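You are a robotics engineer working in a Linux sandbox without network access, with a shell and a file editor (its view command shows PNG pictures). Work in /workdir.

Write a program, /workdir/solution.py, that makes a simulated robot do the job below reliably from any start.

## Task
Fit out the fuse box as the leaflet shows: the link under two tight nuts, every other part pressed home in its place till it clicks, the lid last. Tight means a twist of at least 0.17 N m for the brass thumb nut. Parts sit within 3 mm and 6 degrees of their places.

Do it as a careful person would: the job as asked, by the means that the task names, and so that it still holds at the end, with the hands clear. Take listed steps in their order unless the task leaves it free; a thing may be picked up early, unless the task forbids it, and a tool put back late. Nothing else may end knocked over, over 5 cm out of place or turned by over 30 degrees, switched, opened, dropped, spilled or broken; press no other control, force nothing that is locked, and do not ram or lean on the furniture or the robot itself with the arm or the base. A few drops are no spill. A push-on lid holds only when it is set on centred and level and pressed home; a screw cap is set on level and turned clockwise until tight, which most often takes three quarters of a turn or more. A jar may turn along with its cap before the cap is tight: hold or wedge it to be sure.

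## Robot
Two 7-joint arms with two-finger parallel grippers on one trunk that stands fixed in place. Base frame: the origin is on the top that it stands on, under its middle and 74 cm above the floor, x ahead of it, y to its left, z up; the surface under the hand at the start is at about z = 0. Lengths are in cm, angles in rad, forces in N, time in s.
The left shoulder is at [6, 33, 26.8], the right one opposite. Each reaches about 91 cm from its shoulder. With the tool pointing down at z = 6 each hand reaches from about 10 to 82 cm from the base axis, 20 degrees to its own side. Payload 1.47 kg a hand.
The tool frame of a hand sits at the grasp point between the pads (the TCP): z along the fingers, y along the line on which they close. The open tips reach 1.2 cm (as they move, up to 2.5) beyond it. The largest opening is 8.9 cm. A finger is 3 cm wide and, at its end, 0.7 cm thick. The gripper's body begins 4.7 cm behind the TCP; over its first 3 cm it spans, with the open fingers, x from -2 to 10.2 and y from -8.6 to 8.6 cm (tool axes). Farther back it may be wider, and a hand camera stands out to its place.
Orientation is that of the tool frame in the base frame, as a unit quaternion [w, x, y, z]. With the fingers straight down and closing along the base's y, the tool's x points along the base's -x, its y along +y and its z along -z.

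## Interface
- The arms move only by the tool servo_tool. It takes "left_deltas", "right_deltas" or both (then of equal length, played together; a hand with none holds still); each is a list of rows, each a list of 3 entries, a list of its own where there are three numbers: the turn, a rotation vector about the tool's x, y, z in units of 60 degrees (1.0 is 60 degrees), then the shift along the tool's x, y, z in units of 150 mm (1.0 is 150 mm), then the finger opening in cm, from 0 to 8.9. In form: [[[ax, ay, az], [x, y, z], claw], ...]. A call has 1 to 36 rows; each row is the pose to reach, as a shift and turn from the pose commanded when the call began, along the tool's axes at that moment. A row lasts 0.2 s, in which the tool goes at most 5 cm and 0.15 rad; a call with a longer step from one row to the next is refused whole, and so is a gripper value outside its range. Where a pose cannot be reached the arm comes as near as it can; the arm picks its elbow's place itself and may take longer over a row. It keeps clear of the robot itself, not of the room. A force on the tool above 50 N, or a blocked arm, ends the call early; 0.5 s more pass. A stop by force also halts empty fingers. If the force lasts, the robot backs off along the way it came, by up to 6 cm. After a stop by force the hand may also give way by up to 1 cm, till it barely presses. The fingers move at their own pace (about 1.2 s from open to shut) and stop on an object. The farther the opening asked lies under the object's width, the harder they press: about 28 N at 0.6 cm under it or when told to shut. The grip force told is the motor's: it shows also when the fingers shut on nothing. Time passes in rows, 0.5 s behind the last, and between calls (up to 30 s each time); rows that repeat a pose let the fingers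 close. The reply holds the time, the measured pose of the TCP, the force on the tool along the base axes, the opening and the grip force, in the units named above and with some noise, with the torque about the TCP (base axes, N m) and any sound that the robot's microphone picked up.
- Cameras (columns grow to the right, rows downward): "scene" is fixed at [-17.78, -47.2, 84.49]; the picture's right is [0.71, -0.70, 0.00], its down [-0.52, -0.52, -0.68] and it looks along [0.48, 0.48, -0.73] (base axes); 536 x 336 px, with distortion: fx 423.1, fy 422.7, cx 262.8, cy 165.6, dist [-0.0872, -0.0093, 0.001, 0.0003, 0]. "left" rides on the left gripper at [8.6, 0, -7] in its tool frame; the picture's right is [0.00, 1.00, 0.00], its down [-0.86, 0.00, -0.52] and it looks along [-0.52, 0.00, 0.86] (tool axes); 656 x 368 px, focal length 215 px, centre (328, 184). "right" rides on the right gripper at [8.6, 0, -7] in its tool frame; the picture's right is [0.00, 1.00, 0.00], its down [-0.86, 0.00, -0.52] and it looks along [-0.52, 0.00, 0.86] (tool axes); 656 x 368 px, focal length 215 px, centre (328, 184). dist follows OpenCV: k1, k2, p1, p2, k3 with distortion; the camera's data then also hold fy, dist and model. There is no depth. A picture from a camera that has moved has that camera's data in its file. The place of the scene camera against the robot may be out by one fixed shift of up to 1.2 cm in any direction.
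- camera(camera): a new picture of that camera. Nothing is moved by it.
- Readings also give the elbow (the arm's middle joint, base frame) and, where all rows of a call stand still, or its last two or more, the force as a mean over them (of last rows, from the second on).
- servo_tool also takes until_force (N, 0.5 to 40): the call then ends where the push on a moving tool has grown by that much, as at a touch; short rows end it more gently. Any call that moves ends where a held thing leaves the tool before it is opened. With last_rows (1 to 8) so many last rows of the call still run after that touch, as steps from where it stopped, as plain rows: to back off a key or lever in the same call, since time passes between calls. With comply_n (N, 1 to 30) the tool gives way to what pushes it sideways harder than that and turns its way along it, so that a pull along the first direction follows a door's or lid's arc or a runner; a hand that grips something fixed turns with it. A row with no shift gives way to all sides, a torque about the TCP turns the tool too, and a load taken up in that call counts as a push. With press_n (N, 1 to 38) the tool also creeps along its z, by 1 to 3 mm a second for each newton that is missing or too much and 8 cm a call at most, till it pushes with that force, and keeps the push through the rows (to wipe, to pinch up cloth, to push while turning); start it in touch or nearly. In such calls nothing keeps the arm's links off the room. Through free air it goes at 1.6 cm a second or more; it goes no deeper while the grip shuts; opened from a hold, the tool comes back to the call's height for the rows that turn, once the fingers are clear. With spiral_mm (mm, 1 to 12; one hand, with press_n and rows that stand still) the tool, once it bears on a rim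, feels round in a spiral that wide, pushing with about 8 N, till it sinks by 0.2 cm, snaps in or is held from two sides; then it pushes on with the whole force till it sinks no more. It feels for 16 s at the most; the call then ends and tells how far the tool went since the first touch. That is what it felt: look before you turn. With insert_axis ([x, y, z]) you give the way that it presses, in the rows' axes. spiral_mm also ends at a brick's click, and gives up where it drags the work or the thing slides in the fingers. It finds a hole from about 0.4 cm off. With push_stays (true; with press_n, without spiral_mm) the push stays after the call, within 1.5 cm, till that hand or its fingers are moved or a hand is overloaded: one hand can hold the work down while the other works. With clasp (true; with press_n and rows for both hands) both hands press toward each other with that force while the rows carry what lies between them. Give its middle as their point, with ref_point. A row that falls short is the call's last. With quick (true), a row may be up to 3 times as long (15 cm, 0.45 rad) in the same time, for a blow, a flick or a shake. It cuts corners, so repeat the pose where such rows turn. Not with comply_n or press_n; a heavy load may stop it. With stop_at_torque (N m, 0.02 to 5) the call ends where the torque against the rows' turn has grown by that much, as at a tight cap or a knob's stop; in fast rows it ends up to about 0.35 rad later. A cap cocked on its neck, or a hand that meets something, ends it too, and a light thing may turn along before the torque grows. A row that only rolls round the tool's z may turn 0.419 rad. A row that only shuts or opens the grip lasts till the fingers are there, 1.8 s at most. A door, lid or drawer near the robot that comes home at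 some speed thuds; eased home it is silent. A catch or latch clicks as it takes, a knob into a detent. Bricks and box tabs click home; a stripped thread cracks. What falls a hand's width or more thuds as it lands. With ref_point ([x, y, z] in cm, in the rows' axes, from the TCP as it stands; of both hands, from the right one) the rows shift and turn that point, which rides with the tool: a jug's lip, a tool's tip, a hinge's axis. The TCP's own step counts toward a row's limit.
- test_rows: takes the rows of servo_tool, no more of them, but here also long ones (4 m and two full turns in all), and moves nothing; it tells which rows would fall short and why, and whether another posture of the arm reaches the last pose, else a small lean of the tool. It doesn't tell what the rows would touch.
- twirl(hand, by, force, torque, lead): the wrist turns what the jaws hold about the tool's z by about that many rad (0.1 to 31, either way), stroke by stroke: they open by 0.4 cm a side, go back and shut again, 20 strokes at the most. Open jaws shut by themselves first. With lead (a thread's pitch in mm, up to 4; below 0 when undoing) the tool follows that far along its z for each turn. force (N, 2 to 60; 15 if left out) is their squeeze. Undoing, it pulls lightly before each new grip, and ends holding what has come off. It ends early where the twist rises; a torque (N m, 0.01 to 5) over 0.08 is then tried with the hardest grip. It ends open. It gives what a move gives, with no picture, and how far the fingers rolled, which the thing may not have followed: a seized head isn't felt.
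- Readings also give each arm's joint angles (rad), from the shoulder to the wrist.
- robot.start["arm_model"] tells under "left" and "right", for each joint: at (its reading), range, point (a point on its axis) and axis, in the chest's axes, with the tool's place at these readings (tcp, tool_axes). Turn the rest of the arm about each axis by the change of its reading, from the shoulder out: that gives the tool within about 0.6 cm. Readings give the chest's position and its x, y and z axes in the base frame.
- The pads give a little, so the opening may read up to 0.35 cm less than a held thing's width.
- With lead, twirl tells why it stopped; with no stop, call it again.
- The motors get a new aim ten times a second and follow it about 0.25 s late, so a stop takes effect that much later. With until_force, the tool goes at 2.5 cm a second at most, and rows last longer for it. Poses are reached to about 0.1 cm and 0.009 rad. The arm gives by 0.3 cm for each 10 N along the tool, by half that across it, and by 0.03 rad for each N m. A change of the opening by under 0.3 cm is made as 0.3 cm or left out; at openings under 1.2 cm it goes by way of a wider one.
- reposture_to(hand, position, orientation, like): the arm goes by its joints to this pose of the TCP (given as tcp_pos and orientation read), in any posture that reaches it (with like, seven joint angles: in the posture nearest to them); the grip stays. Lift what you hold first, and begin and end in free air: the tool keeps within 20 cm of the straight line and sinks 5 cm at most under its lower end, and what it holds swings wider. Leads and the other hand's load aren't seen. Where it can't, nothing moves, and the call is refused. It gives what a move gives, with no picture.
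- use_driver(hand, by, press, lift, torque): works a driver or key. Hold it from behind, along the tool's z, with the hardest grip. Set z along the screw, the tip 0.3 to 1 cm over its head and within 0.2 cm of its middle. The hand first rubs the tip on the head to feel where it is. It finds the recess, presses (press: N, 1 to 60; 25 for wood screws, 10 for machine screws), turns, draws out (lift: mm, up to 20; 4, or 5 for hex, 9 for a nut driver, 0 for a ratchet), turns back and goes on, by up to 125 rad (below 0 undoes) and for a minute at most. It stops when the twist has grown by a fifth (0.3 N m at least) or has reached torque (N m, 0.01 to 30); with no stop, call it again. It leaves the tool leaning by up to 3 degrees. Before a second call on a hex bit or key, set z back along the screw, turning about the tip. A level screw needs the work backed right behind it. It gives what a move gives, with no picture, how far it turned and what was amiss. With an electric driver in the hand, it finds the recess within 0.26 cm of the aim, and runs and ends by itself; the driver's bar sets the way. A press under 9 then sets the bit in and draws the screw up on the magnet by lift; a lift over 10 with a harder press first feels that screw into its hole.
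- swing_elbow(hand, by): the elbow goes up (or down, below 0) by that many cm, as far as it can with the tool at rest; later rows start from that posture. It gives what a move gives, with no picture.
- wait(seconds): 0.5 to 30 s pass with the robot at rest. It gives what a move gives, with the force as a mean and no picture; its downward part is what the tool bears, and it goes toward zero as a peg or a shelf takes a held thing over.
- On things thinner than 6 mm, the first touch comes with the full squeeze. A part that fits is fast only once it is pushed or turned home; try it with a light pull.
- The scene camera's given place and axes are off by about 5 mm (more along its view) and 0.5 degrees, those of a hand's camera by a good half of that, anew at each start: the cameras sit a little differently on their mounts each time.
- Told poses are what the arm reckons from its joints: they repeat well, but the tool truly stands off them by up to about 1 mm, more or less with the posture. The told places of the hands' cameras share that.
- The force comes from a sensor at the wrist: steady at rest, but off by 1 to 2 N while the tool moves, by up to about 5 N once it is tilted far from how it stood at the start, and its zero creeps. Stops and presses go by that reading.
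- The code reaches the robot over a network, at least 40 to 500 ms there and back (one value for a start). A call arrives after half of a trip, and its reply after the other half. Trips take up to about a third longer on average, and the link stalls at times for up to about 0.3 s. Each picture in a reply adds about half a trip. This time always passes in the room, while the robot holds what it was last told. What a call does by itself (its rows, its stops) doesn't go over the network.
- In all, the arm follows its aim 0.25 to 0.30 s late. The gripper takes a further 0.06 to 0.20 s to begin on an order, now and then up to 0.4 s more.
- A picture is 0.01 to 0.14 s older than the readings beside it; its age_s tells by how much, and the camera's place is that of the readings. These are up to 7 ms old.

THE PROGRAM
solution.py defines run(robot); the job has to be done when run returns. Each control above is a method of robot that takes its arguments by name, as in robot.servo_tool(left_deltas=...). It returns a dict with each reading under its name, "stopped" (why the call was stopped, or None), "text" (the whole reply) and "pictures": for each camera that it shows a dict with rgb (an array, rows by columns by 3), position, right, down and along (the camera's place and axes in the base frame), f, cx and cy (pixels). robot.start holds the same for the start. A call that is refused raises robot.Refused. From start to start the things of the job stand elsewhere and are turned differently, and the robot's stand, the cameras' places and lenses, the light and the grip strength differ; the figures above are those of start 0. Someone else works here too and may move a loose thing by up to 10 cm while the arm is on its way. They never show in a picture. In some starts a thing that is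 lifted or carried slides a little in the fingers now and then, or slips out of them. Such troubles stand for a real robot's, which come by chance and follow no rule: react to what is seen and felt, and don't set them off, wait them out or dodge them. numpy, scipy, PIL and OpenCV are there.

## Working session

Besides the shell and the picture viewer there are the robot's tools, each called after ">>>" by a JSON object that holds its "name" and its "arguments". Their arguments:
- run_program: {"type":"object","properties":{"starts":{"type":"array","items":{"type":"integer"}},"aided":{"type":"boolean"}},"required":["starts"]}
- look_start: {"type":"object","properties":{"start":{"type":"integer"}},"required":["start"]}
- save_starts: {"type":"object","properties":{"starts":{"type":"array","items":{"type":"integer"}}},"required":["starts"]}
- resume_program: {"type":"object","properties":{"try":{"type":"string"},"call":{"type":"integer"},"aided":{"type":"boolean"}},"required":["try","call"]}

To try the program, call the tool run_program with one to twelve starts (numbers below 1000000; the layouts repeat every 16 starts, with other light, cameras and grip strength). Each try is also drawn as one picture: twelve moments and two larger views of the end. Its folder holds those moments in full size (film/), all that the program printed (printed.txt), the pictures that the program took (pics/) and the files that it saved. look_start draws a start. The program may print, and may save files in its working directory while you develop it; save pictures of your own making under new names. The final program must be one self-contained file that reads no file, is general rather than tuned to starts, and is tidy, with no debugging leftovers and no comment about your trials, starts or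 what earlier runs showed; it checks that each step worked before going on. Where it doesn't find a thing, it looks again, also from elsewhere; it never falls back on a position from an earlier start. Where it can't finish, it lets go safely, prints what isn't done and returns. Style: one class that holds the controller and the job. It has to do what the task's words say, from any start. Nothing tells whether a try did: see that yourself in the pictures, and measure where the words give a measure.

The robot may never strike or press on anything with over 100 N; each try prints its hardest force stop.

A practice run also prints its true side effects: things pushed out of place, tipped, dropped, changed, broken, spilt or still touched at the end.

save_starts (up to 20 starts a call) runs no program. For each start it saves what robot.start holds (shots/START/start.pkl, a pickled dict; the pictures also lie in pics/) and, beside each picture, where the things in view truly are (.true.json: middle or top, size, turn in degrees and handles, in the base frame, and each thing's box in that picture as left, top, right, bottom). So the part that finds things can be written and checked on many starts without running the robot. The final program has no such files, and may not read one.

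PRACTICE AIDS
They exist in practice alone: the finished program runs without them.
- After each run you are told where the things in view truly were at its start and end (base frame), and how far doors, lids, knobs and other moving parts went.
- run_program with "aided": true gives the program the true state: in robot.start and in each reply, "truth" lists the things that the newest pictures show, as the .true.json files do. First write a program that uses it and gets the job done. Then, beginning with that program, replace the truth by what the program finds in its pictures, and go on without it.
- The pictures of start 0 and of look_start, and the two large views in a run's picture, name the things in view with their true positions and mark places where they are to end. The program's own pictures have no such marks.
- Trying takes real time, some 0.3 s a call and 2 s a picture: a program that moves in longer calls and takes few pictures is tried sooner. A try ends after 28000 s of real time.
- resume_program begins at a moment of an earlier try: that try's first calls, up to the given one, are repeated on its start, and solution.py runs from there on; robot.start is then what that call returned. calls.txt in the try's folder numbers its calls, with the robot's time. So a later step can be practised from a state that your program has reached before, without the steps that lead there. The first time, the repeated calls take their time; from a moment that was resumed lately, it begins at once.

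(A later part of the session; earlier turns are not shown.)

View /workdir/v/m.png

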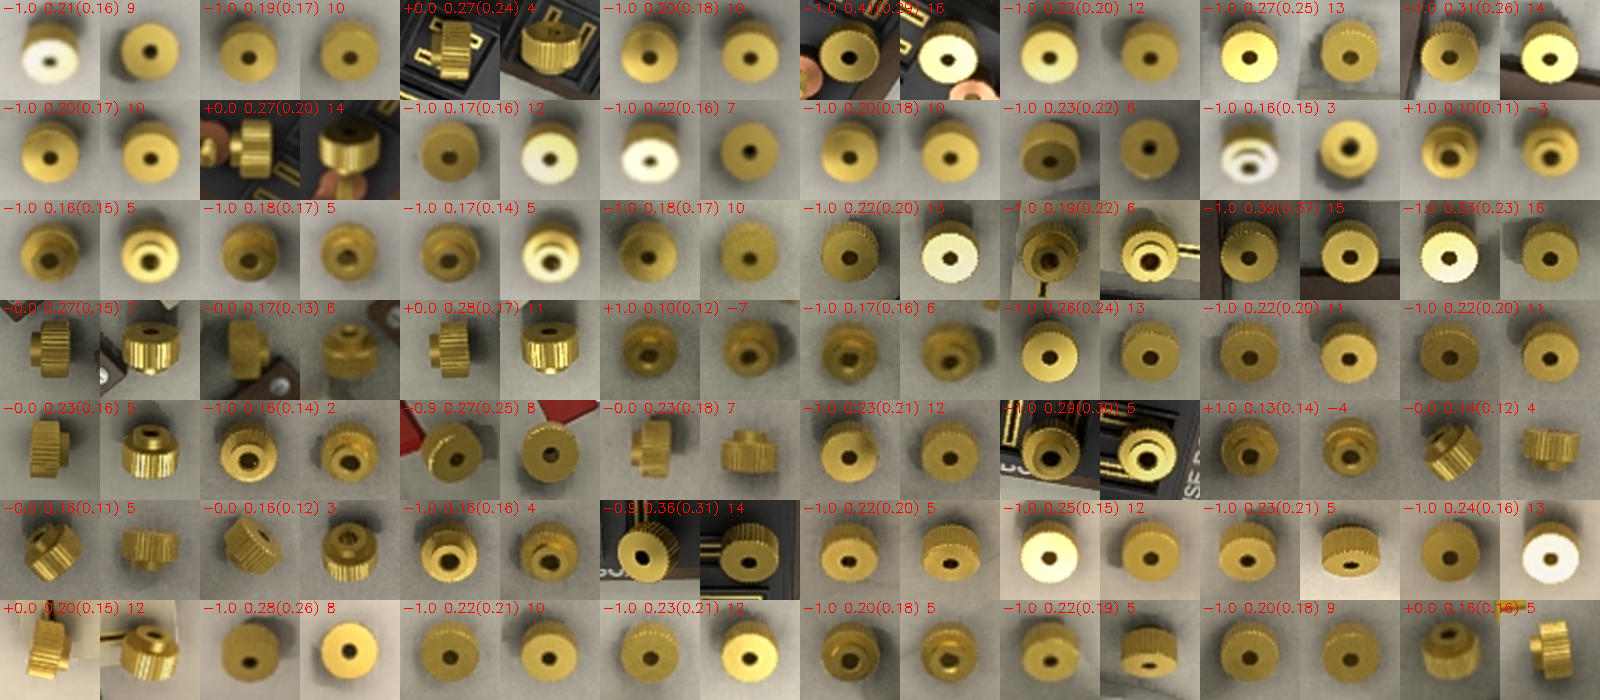

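```bash
cd /workdir && wc -l src/*.py && ls dev
```

```text
   362 src/a_geom.py
   115 src/b_models.py
   164 src/c_views.py
   344 src/d_fit.py
   130 src/d_grasp.py
   258 src/e_motion.py
   175 src/f_look.py
   489 src/g_work.py
  2037 total
_all.py
ba.py
ba2.py
ba3.py
base0.py
cal0.npy
cal1.npy
cal2.npy
cl.py
cv0.py
dimfit.py
dims.py
ds.py
fitall.py
fits.pkl
found10.pkl
found3.pkl
found6.pkl
found7.pkl
gather1.py
kin.py
learn.py
lib.py
mock.py
mont.py
reviews.py
rv.py
show.py
sub.py
survey_test.py
tomo.py
x_dev.py
x_exp.py
x_reach.py
x_run.py
x_run_steps.py
```

```bash
cd /workdir && cat src/a_geom.py src/b_models.py
```

```text
"""Fit out the fuse box with two arms.

Loose parts lie on their sides. One hand picks a part up by its edges and hands it to the
other, which takes it by its top and presses it into its socket. Everything is found by fitting
solid models to pictures of the hand cameras, which are calibrated on the box at the start.

Lengths are in cm. A pose is a 4 x 4 matrix. A part's own frame has its origin in the middle of
its top, z toward its pins and x along its socket's slots.
"""
import contextlib
import functools
import itertools
from types import SimpleNamespace

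import cv2
import numpy as np
from scipy.optimize import least_squares
from scipy.spatial.transform import Rotation

HANDS = ("left", "right")
SIDE = {"left": 1.0, "right": -1.0}
OTHER = {"left": "right", "right": "left"}
X, Y, Z = np.eye(3)
WIDE = 8.9


# ---------------------------------------------------------------------------------- poses

def pose(rotation=None, position=None):
    result = np.eye(4)
    if rotation is not None:
        result[:3, :3] = rotation
    if position is not None:
        result[:3, 3] = position
    return result


def shift(x=0.0, y=0.0, z=0.0):
    return pose(position=(x, y, z))


def turn(axis, degrees):
    return pose(cv2.Rodrigues(np.asarray(axis, float) * np.radians(degrees))[0])


def nudge(change):
    """The pose made of a shift and a rotation vector."""
    return pose(cv2.Rodrigues(np.array(change[3:6], float))[0], change[:3])


def inverse(frame):
    return pose(frame[:3, :3].T, -frame[:3, :3].T @ frame[:3, 3])


def place(frame, points):
    return np.asarray(points, float) @ frame[:3, :3].T + frame[:3, 3]


def unit(vector):
    vector = np.asarray(vector, float)
    return vector / np.maximum(np.linalg.norm(vector, axis=-1, keepdims=True), 1e-9)


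def axes(z_axis, x_hint, position=None):
    """The pose with this z whose x is as near to the hint as it can be."""
    z_axis = unit(z_axis)
    y_axis = unit(np.cross(z_axis, x_hint))
    return pose(np.column_stack([np.cross(y_axis, z_axis), y_axis, z_axis]), position)


def rotation_vector(frame):
    return Rotation.from_matrix(frame[:3, :3]).as_rotvec()


def gap(first, second):
    """Distance and angle (degrees) between two poses."""
    cosine = (np.trace(first[:3, :3].T @ second[:3, :3]) - 1) / 2
    return np.linalg.norm(first[:3, 3] - second[:3, 3]), np.degrees(np.arccos(np.clip(cosine, -1, 1)))


def within(first, second, distance, degrees):
    return max(np.divide(gap(first, second), (distance, degrees))) < 1


def line(start, end, step):
    """Poses at even steps on the straight way from one pose to another, as many as one call takes at most."""
    change = inverse(start) @ end
    change = np.r_[change[:3, 3], rotation_vector(change)]
    count = min(34, int(max(np.linalg.norm(change[:3]) / step, np.linalg.norm(change[3:]) / 0.13)) + 1)
    return [start @ nudge(change * i / count) for i in range(1, count + 1)]


DOWN = turn(Y, 180)
CAMERA = shift(8.6, 0, -7) @ axes((-0.518, 0, 0.855), Y)


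def upright(position, yaw=0.0, pitch=0.0):
    """A tool pose with the fingers down; pitch swings them forward, away from the camera."""
    return shift(*position) @ turn(Z, yaw) @ turn(Y, -pitch) @ DOWN


def heading(tool):
    """The yaw with which upright gives a pose like this one."""
    return np.degrees(np.arctan2(-tool[0, 1], tool[1, 1]))


def looking_at(target, distance, yaw, slant):
    """The tool pose whose camera sees the target from that far, slanted from straight above."""
    tool = upright(target, yaw, slant - 31.2)
    return shift(*(-tool[:3, :3] @ (CAMERA[:3, 3] + distance * CAMERA[:3, 2]))) @ tool


# --------------------------------------------------------------------------------- solids

def prism(outline, z_range, material=None, smooth=False):
    """A convex solid along z over a counterclockwise outline."""
    outline = np.asarray(outline, float)
    sides = np.roll(outline, -1, axis=0) - outline
    normals = unit(np.column_stack([sides[:, 1], -sides[:, 0], np.zeros(len(sides))]))
    offsets = np.r_[(normals[:, :2] * outline).sum(1), -z_range[0], z_range[1]]
    corners = np.vstack([np.column_stack([outline, np.full(len(outline), z)]) for z in z_range])
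    return SimpleNamespace(normals=np.vstack([normals, -Z, Z]), offsets=offsets, corners=corners,
                           material=material, smooth=smooth)


def block(x_range, y_range, z_range, material=None):
    (x0, x1), (y0, y1) = sorted(x_range), sorted(y_range)
    return prism([(x0, y0), (x1, y0), (x1, y1), (x0, y1)], sorted(z_range), material)


def slab(width, depth, z_range, material=None, x=0.0, y=0.0):
    return block((x - width / 2, x + width / 2), (y - depth / 2, y + depth / 2), z_range, material)


def rod(radius, z_range, material=None, x=0.0, y=0.0, sides=16):
    angles = np.arange(sides) * 2 * np.pi / sides
    outline = np.column_stack([x + radius * np.cos(angles), y + radius * np.sin(angles)])
    return prism(outline, z_range, material, smooth=True)


def moved(solids, frame):
    result = []
    for solid in solids:
        normals = solid.normals @ frame[:3, :3].T
        result.append(SimpleNamespace(
            normals=normals, offsets=solid.offsets + normals @ frame[:3, 3],
            corners=place(frame, solid.corners), material=solid.material, smooth=solid.smooth))
    return result


def clearance(points, solids):
    """For each point, a lower bound of its distance to the solids (below 0 inside one)."""
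    result = np.full(len(points), 99.0)
    for solid in solids:
        result = np.minimum(result, (points @ solid.normals.T - solid.offsets).max(1))
    return result


def hidden(points, eye, solids):
    """Whether an opaque solid lies between the eye and each point."""
    rays = points - eye
    limit = 1 - 0.03 / np.linalg.norm(rays, axis=1)
    result = np.zeros(len(points), bool)
    for solid in (solid for solid in solids if solid.material != "clear"):
        rate = rays @ solid.normals.T
        rate[np.abs(rate) < 1e-9] = 1e-9
        cut = (solid.offsets - solid.normals @ eye) / rate
        enter = np.where(rate < 0, cut, 0).max(1)
        leave = np.where(rate > 0, cut, np.inf).min(1)
        result |= (enter < leave) & (enter < limit)
    return result


def spaced(start, end, step):
    """The middles of equal pieces of a line, and the length of one piece."""
    length = np.linalg.norm(end - start)
    count = max(1, round(length / step))
    return start + (end - start) * ((np.arange(count) + 0.5) / count)[:, None], length / count


def face_samples(solid, step):
    """Rows of point, normal and area that cover a prism."""
    count = len(solid.corners) // 2
    low, high = solid.corners[:count], solid.corners[count:]
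    rows = []
    for i in range(count):
        spots, width = spaced(low[i], low[(i + 1) % count], step)
        rises, height = spaced(np.zeros(3), high[i] - low[i], step)
        rows += [[*(p + rise), *solid.normals[i], width * height] for p in spots for rise in rises]
    least, size = low.min(0), np.ptp(low, axis=0)
    spots, width = spaced(least, least + X * size[0], step)
    across, depth = spaced(np.zeros(3), Y * size[1], step)
    for point in (p + offset for p in spots for offset in across):
        if (solid.normals[:count] @ point < solid.offsets[:count]).all():
            rows.append([*point, *-Z, width * depth])
            rows.append([*(point + high[0] - low[0]), *Z, width * depth])
    return np.array(rows)


def edge_samples(solid, step):
    """Rows of point, direction, both faces' normals, length and sharpness along a prism's edges."""
    count = len(solid.corners) // 2
    low, high = solid.corners[:count], solid.corners[count:]
    rows = []
    for i in range(count):
        j = (i + 1) % count
        for start, end, other, sharp in ((low[i], low[j], -Z, True), (high[i], high[j], Z, True),
                                         (low[j], high[j], solid.normals[j], not solid.smooth)):
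            spots, length = spaced(start, end, step)
            rows += [[*p, *unit(end - start), *solid.normals[i], *other, length, sharp] for p in spots]
    return np.array(rows)


def shape(solids, step=0.4, **properties):
    """A model of a thing: its solids, with samples of their outer faces and edges."""
    faces, edges, materials = [], [], []
    for solid in solids:
        others = [other for other in solids if other is not solid]
        rows = face_samples(solid, step)
        faces.append(rows[clearance(rows[:, :3], others) > 0.01])
        rows = edge_samples(solid, step)
        alike = [other for other in others if other.material == solid.material]
        edges.append(rows[(clearance(rows[:, :3], alike) > 0.02) & (clearance(rows[:, :3], others) > -0.005)])
        materials += [solid.material] * len(faces[-1])
    corners = np.vstack([solid.corners for solid in solids])
    low, high = corners.min(0), corners.max(0)
    return SimpleNamespace(solids=solids, faces=np.vstack(faces), edges=np.vstack(edges), materials=materials,
                           corners=corners, middle=(low + high) / 2, size=high - low,
                           hull=block(*zip(low, high)), **properties)


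# ------------------------------------------------------------------------------ the robot

def tip_reach(opening):
    """How far the fingertips reach beyond the TCP; they swing on links."""
    return np.sqrt(5.5 ** 2 - (opening / 2 - 0.9) ** 2) - 3.0


def finger_solids(opening):
    inner, tip = opening / 2, tip_reach(opening)
    pieces = ((1.5, 0.0, 0.7, 0.0, 5.2), (0.65, 0.7, 1.3, 0.9, 4.2), (1.5, 0.4, 1.9, 3.9, 6.0),
              (1.0, 1.2, 3.5, 5.0, 8.0))
    return [block((-half, half), (side * (inner + y0), side * (inner + y1)), (tip - z0, tip - z1), "black")
            for side in (-1, 1) for half, y0, y1, z0, z1 in pieces]


def hand_solids(opening):
    return finger_solids(opening) + [slab(4.0, 7.0, (-7.7, -4.7)), slab(7.0, 11.0, (-15.0, -7.7)),
                                     slab(3.6, 3.6, (-10.2, -6.2), x=9.3)]


@functools.cache
def hand_spheres(opening):
    """Rows of centre and radius that cover a hand, finely at the fingertips."""
    inner, tip = opening / 2, tip_reach(opening)
    rows = []
    for side in (-1, 1):
        rows += [(x, side * (inner + y), tip - z, 0.0) for x in np.linspace(-1.5, 1.5, 7) for y in (0, 0.35, 0.7)
                 for z in (0, 0.45, 0.9, 1.5, 2.2, 3.0)]
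        rows += [(x, side * (inner + 1.3), tip - z, 0.0) for x in (-0.65, 0, 0.65) for z in (0.9, 1.5, 2.2, 3.0)]
        rows += [(x, side * (inner + 1.1), tip - 4.6, 0.8) for x in (-0.8, 0.8)]
        rows += [(0, side * (inner + 2.6), tip - 6.1, 1.1), (0, side * (inner / 2 + 5), -6.8, 1.8),
                 (0, side * 1.5, -6.7, 2.1), (0, side * 2.0, -10.5, 3.9), (0, side * 5.0, -16.5, 2.0)]
    rows += [(9.2, 0, -8.0, 2.4), (6.5, 0, -10.8, 1.3), (-5.2, 0, -10.5, 2.4),
             (0, 0, -15, 4.3), (0, 0, -20, 4.5), (0, 0, -25, 5.0)]
    return np.array(rows)


def body_spheres(opening):
    """The spheres of a hand without its fingertips."""
    spheres = hand_spheres(round(opening, 1))
    return spheres[spheres[:, 3] > 0]


def arm_chain(model, chest):
    """An arm's joints in the base frame."""
    low, high = np.array(model["range"]).T
    joint_axes = unit(model["axis"])
    return SimpleNamespace(
        at=np.array(model["at"]), low=low + 0.08, high=high - 0.08, axes=joint_axes,
        points=np.array(model["point"]) + chest, cross=np.cross(np.eye(3), joint_axes[:, None]),
        tool=axes(model["tool_axes"][2], model["tool_axes"][0], np.array(model["tcp"]) + chest))


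def forward(chain, angles):
    """The tool's pose, and each joint's point and axis."""
    change = (angles - chain.at)[:, None, None]
    turns = np.eye(3) + np.sin(change) * chain.cross + (1 - np.cos(change)) * chain.cross @ chain.cross
    rotation, position = np.eye(3), np.zeros(3)
    points, joint_axes = np.empty((7, 3)), np.empty((7, 3))
    for i in range(7):
        points[i], joint_axes[i] = rotation @ chain.points[i] + position, rotation @ chain.axes[i]
        rotation = rotation @ turns[i]
        position = points[i] - rotation @ chain.points[i]
    return pose(rotation, position) @ chain.tool, points, joint_axes


def converge(chain, target, angles, low, high):
    """Damped least squares toward the target with the elbow kept up; the angles and what is left."""
    for _ in range(40):
        tool, points, joint_axes = forward(chain, angles)
        error = np.r_[(target[:3, 3] - tool[:3, 3]) / 30, rotation_vector(target @ inverse(tool))]
        jacobian = np.vstack([np.cross(joint_axes, tool[:3, 3] - points).T / 30, joint_axes.T])
        free = np.ones(7)
        for _ in range(2):
            active = jacobian * free
            solver = active.T @ np.linalg.inv(active @ active.T + 3e-4 * np.eye(6))
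            wish = -0.5 * angles * (np.arange(7) == 2) * free
            step = solver @ (error - active @ wish) + wish
            free = free * ~(((angles >= high) & (step > 0)) | ((angles <= low) & (step < 0)))
        angles = np.clip(angles + step * min(1.0, 0.5 / max(np.abs(step).max(), 1e-9)), low, high)
        if np.abs(step).max() < 3e-3:
            break
    return angles, np.linalg.norm(error)


def posture(chain, side, target):
    """Joint angles with the elbow up that reach the target, or None."""
    wrist = place(target, (0, 0, -22)) - chain.points[0]
    angles = np.array([-side * np.arctan2(wrist[1], wrist[0]), 0.0, 0.0, 1.9, 0.0, 1.2, 0.0])
    roll = forward(chain, angles)[0][:3, :3].T @ target[:3, 0]
    angles[6] = side * -np.arctan2(roll[1], roll[0])
    endless = np.r_[np.zeros(6), 9.0]
    angles, _ = converge(chain, target, angles, chain.low - endless, chain.high + endless)
    angles[6] = (angles[6] + np.pi) % (2 * np.pi) - np.pi
    margin = np.r_[np.zeros(6), 0.1]
    angles, error = converge(chain, target, angles, chain.low + margin, chain.high - margin)
    return angles if error < 4e-3 else None


def strain(angles):
    """How cramped a posture is: 0 unless the arm leans far back, folds up or twists its elbow aside."""
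    return np.maximum(0, [-0.8 - angles[1], angles[3] - 2.95, abs(angles[2]) - 0.3]) @ (4, 10, 2)


def arm_spheres(chain, angles):
    """Spheres over the upper arm, and spheres over the forearm and wrist."""
    _, points, _ = forward(chain, angles)
    upper = [(*(points[1] + share * (points[3] - points[1])), 7.5) for share in (0, 0.33, 0.66, 1)]
    fore = [(*(points[3] + share * (points[4] - points[3])), 7.0) for share in (0.25, 0.5, 0.75, 1)]
    return np.array(upper), np.array(fore)


def sphere_gap(first, second):
    distances = np.linalg.norm(first[:, None, :3] - second[None, :, :3], axis=2)
    return (distances - first[:, None, 3] - second[None, :, 3]).min()


def carried(frame, spheres):
    return np.column_stack([place(frame, spheres[:, :3]), spheres[:, 3]])


def room_left(spheres, solids):
    """The least distance of the spheres from the solids."""
    return (clearance(spheres[:, :3], solids) - spheres[:, 3]).min()


ROBOT_SOLIDS = [rod(5.2, (0, 11)), slab(14.0, 5.0, (7, 12), x=-1.5), slab(14.0, 5.0, (10, 80), x=-5.0)] + [
    solid for y in (-33, 33)
    for solid in (rod(6.6, (0, 1.5), x=6, y=y), rod(5.0, (0, 18), x=6, y=y), slab(8, 6, (0, 6), x=-1, y=y))]


# ------------------------------------------------------------------- the box and its parts

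FLOOR = 3.53
FUSE_SOCKETS = [(x, 8.8 - 2.4 * i) for x in (0.3, -4.5) for i in range(6)]
RELAY_SOCKETS = [(4.7, 8.0 - 4.0 * i) for i in range(5)]
STUDS = [(0.42, -7.38), (-4.58, -7.38)]
SLOTS = np.array([(x, y, FLOOR, 1.3) for x, y in FUSE_SOCKETS]
                 + [(x, y + side, FLOOR, 1.1) for x, y in RELAY_SOCKETS for side in (-0.8, 0.8)])
BOX_SOLIDS = [slab(18.0, 24.9, (0, 0.8), "plate"), slab(14.8, 21.1, (0, 2.45), "black"),
              slab(13.8, 20.0, (0, 3.5), "black"), block((-6.3, 6.5), (-4.1, 9.8), (0, 4.1), "black"),
              block((2.9, 6.5), (-9.8, 9.8), (0, 4.1), "black")] + [
    solid for x, y in STUDS for solid in (rod(0.85, (0, 4.6), "black", x, y), rod(0.3, (0, 6.15), "gold", x, y))]
BOX_MARKINGS = ([slab(2 * half + 0.3, 0.7, (3.4, FLOOR), None, x, y) for x, y, _, half in SLOTS]
                + [slab(1.3, 7.0, (0.7, 0.82), None, x=-8.2)]
                + [rod(0.45, (0.7, 0.9), None, x, y) for x in (-8.1, 8.1) for y in (-11.5, 11.5)])
TABLE = block((-50, 150), (-150, 150), (-5, 0))
WALL = block((39.5, 60), (-150, 150), (0, 150))

# Hue (degrees), saturation and brightness against the lit table, each with its spread.
COLOURS = {
    "table": (240, 110, 0.02, 0.035, 0.85, 0.26),
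    "white": (240, 110, 0.03, 0.035, 0.95, 0.32),
    "silver": (240, 110, 0.04, 0.05, 0.98, 0.42),
    "black": (240, 110, 0.08, 0.10, 0.25, 0.38),
    "grey": (218, 12, 0.11, 0.04, 0.50, 0.18),
    "clear": (227, 15, 0.055, 0.025, 0.95, 0.18),
    "cream": (48, 8, 0.12, 0.05, 0.92, 0.26),
    "plate": (24, 8, 0.28, 0.12, 0.39, 0.30),
    "gold": (45, 3, 0.50, 0.13, 0.88, 0.42),
    "copper": (21, 3, 0.45, 0.08, 0.85, 0.32),
    "brown": (20, 4, 0.45, 0.13, 0.48, 0.28),
    "purple": (266, 6, 0.49, 0.10, 0.70, 0.28),
    "red": (2, 3, 0.71, 0.12, 0.68, 0.30),
    "orange": (25, 3, 0.80, 0.11, 0.85, 0.22),
    "yellow": (48, 3, 0.82, 0.10, 0.92, 0.20),
    "green": (139, 6, 0.58, 0.11, 0.58, 0.22),
    "blue": (221, 5, 0.70, 0.11, 0.76, 0.22),
}


def part(solids, marks, grip, depth, rolls=(0,), step=0.4):
    """A part whose first solid is its body; set in, it is held along the axis grip, that deep from its top."""
    return shape(solids, step, marks=marks, grip=grip, depth=depth, rolls=rolls, round=solids[0].smooth)


def blades(start, material):
    return [slab(0.8, 0.1, (start, start + 1.24), material, x=x) for x in (-0.8, 0.8)]


def pins(start):
    return [slab(0.64, 0.1, (start, start + 1.12), "gold", x, y) for x in (-0.65, 0.65) for y in (-0.8, 0.8)]


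SHAPES = {
    **{f"{colour} fuse": part([slab(2.84, 0.86, (0, 2.14), colour)] + blades(2.14, "silver"), (colour,), Y, 0.9)
       for colour in ("red", "orange", "yellow", "green", "blue")},
    **{f"{colour} relay": part([slab(2.75, 2.75, (0, 2.55), colour)] + pins(2.55), (colour, "gold"), X, 1.1, (0, 90))
       for colour in ("brown", "white", "black", "purple")},
    "flasher": part([rod(1.4, (0, 2.45), "silver"), rod(1.42, (2.45, 2.85), "black")] + pins(2.85),
                    ("silver", "gold"), X, 1.2, (0, 45, 90, 135)),
    "puller": part([slab(1.5, 0.8, (0, 2.13), "white"), slab(2.85, 0.9, (2.13, 2.83), "white")] + blades(2.83, "white"),
                   ("white",), Y, 1.3),
    "link": part([slab(2.1, 1.7, (0, 1.38), "red"), slab(4.0, 1.35, (1.38, 1.58), "copper")]
                 + [rod(0.96, (1.37, 1.59), "copper", x) for x in (-2.5, 2.5)]
                 + [rod(0.35, (1.35, 1.61), None, x) for x in (-2.5, 2.5)], ("copper",), Y, 1.2),
    "nut": part([rod(1.12, (0, 1.12), "gold"), rod(0.66, (1.11, 1.5), "gold"), rod(0.3, (-0.01, 1.51))],
                ("gold",), Y, 0.9, step=0.25),
    "lid": part([slab(1.44, 5.9, (0, 1.7), "grey"), slab(14.25, 20.6, (1.7, 6.6), "clear")], ("grey",), X, 1.45, step=0.6),
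}
PALE = ("white relay", "flasher", "puller")
STANDING = ("link", "nut", "lid")


class Step:
    """A part's place: its kind, and its pose in the box's frame when its body rests at that height."""

    def __init__(self, kind, x, y, base):
        model = SHAPES[kind]
        length = model.size[2] if kind in STANDING else max(
            solid.corners[:, 2].max() for solid in model.solids if np.ptp(solid.corners[:, 1]) > 0.5)
        self.kind, self.seat = kind, shift(x, y, base + length) @ DOWN


def row(kinds, sockets):
    return [Step(kind, *socket, 3.62) for kind, socket in zip(kinds, sockets) if kind]


# The leaflet's steps in their order; each row of sockets runs from left to right.
LEAFLET_STEPS = [
    [Step("link", *np.mean(STUDS, axis=0), 4.6)],
    [Step("nut", *stud, 4.9) for stud in STUDS],
    row(("brown relay", "white relay", "flasher", "black relay", "purple relay"), RELAY_SOCKETS),
    row(("red fuse", "yellow fuse", "green fuse", "blue fuse", "orange fuse", "puller"), FUSE_SOCKETS[:6]),
    row(("green fuse", "orange fuse", None, "yellow fuse", "red fuse", "blue fuse"), FUSE_SOCKETS[6:]),
    [Step("lid", 0.0, 0.0, 2.45)],
]


def rack_shape(width, depth, places, sides, length, kinds):
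    """A rack with the places at which parts of some kinds may stand in its slots."""
    return shape([slab(width, depth, (0, 1.65), "cream")]
                 + [slab(length, 0.3, (-0.01, 1.0), None, x, y + side) for x, y in places for side in sides],
                 0.7, places=places, kinds=kinds)


# What stands about the box: each shape with its usual pose in the box's frame.
RACKS = [(rack_shape(10.0, 16.8, list(itertools.product((-2.5, 2.5), np.arange(-7, 7.1, 2.8))), (0,), 2.6,
                     ("fuse", "puller")), shift(-4.1, -27.0, 1.65) @ DOWN),
         (rack_shape(4.4, 23.0, [(0, 4.6 * i) for i in range(-2, 3)], (-0.8, 0.8), 2.2, ("relay", "flasher")),
          shift(8.9, -28.5, 1.65) @ DOWN)]
LEAFLET = (shape([slab(18.0, 42.2, (0, 0.05), "white", x=-9.5), slab(6.9, 9.6, (-0.02, 0.04), "black", -5.0, -13.4)], 1.0),
           shift(18.6, 0, 0) @ turn(Y, -59.5) @ DOWN)
LEAFLET_STAND = block((-32, 0), (-21.4, 21.4), (-0.1, 14))
```

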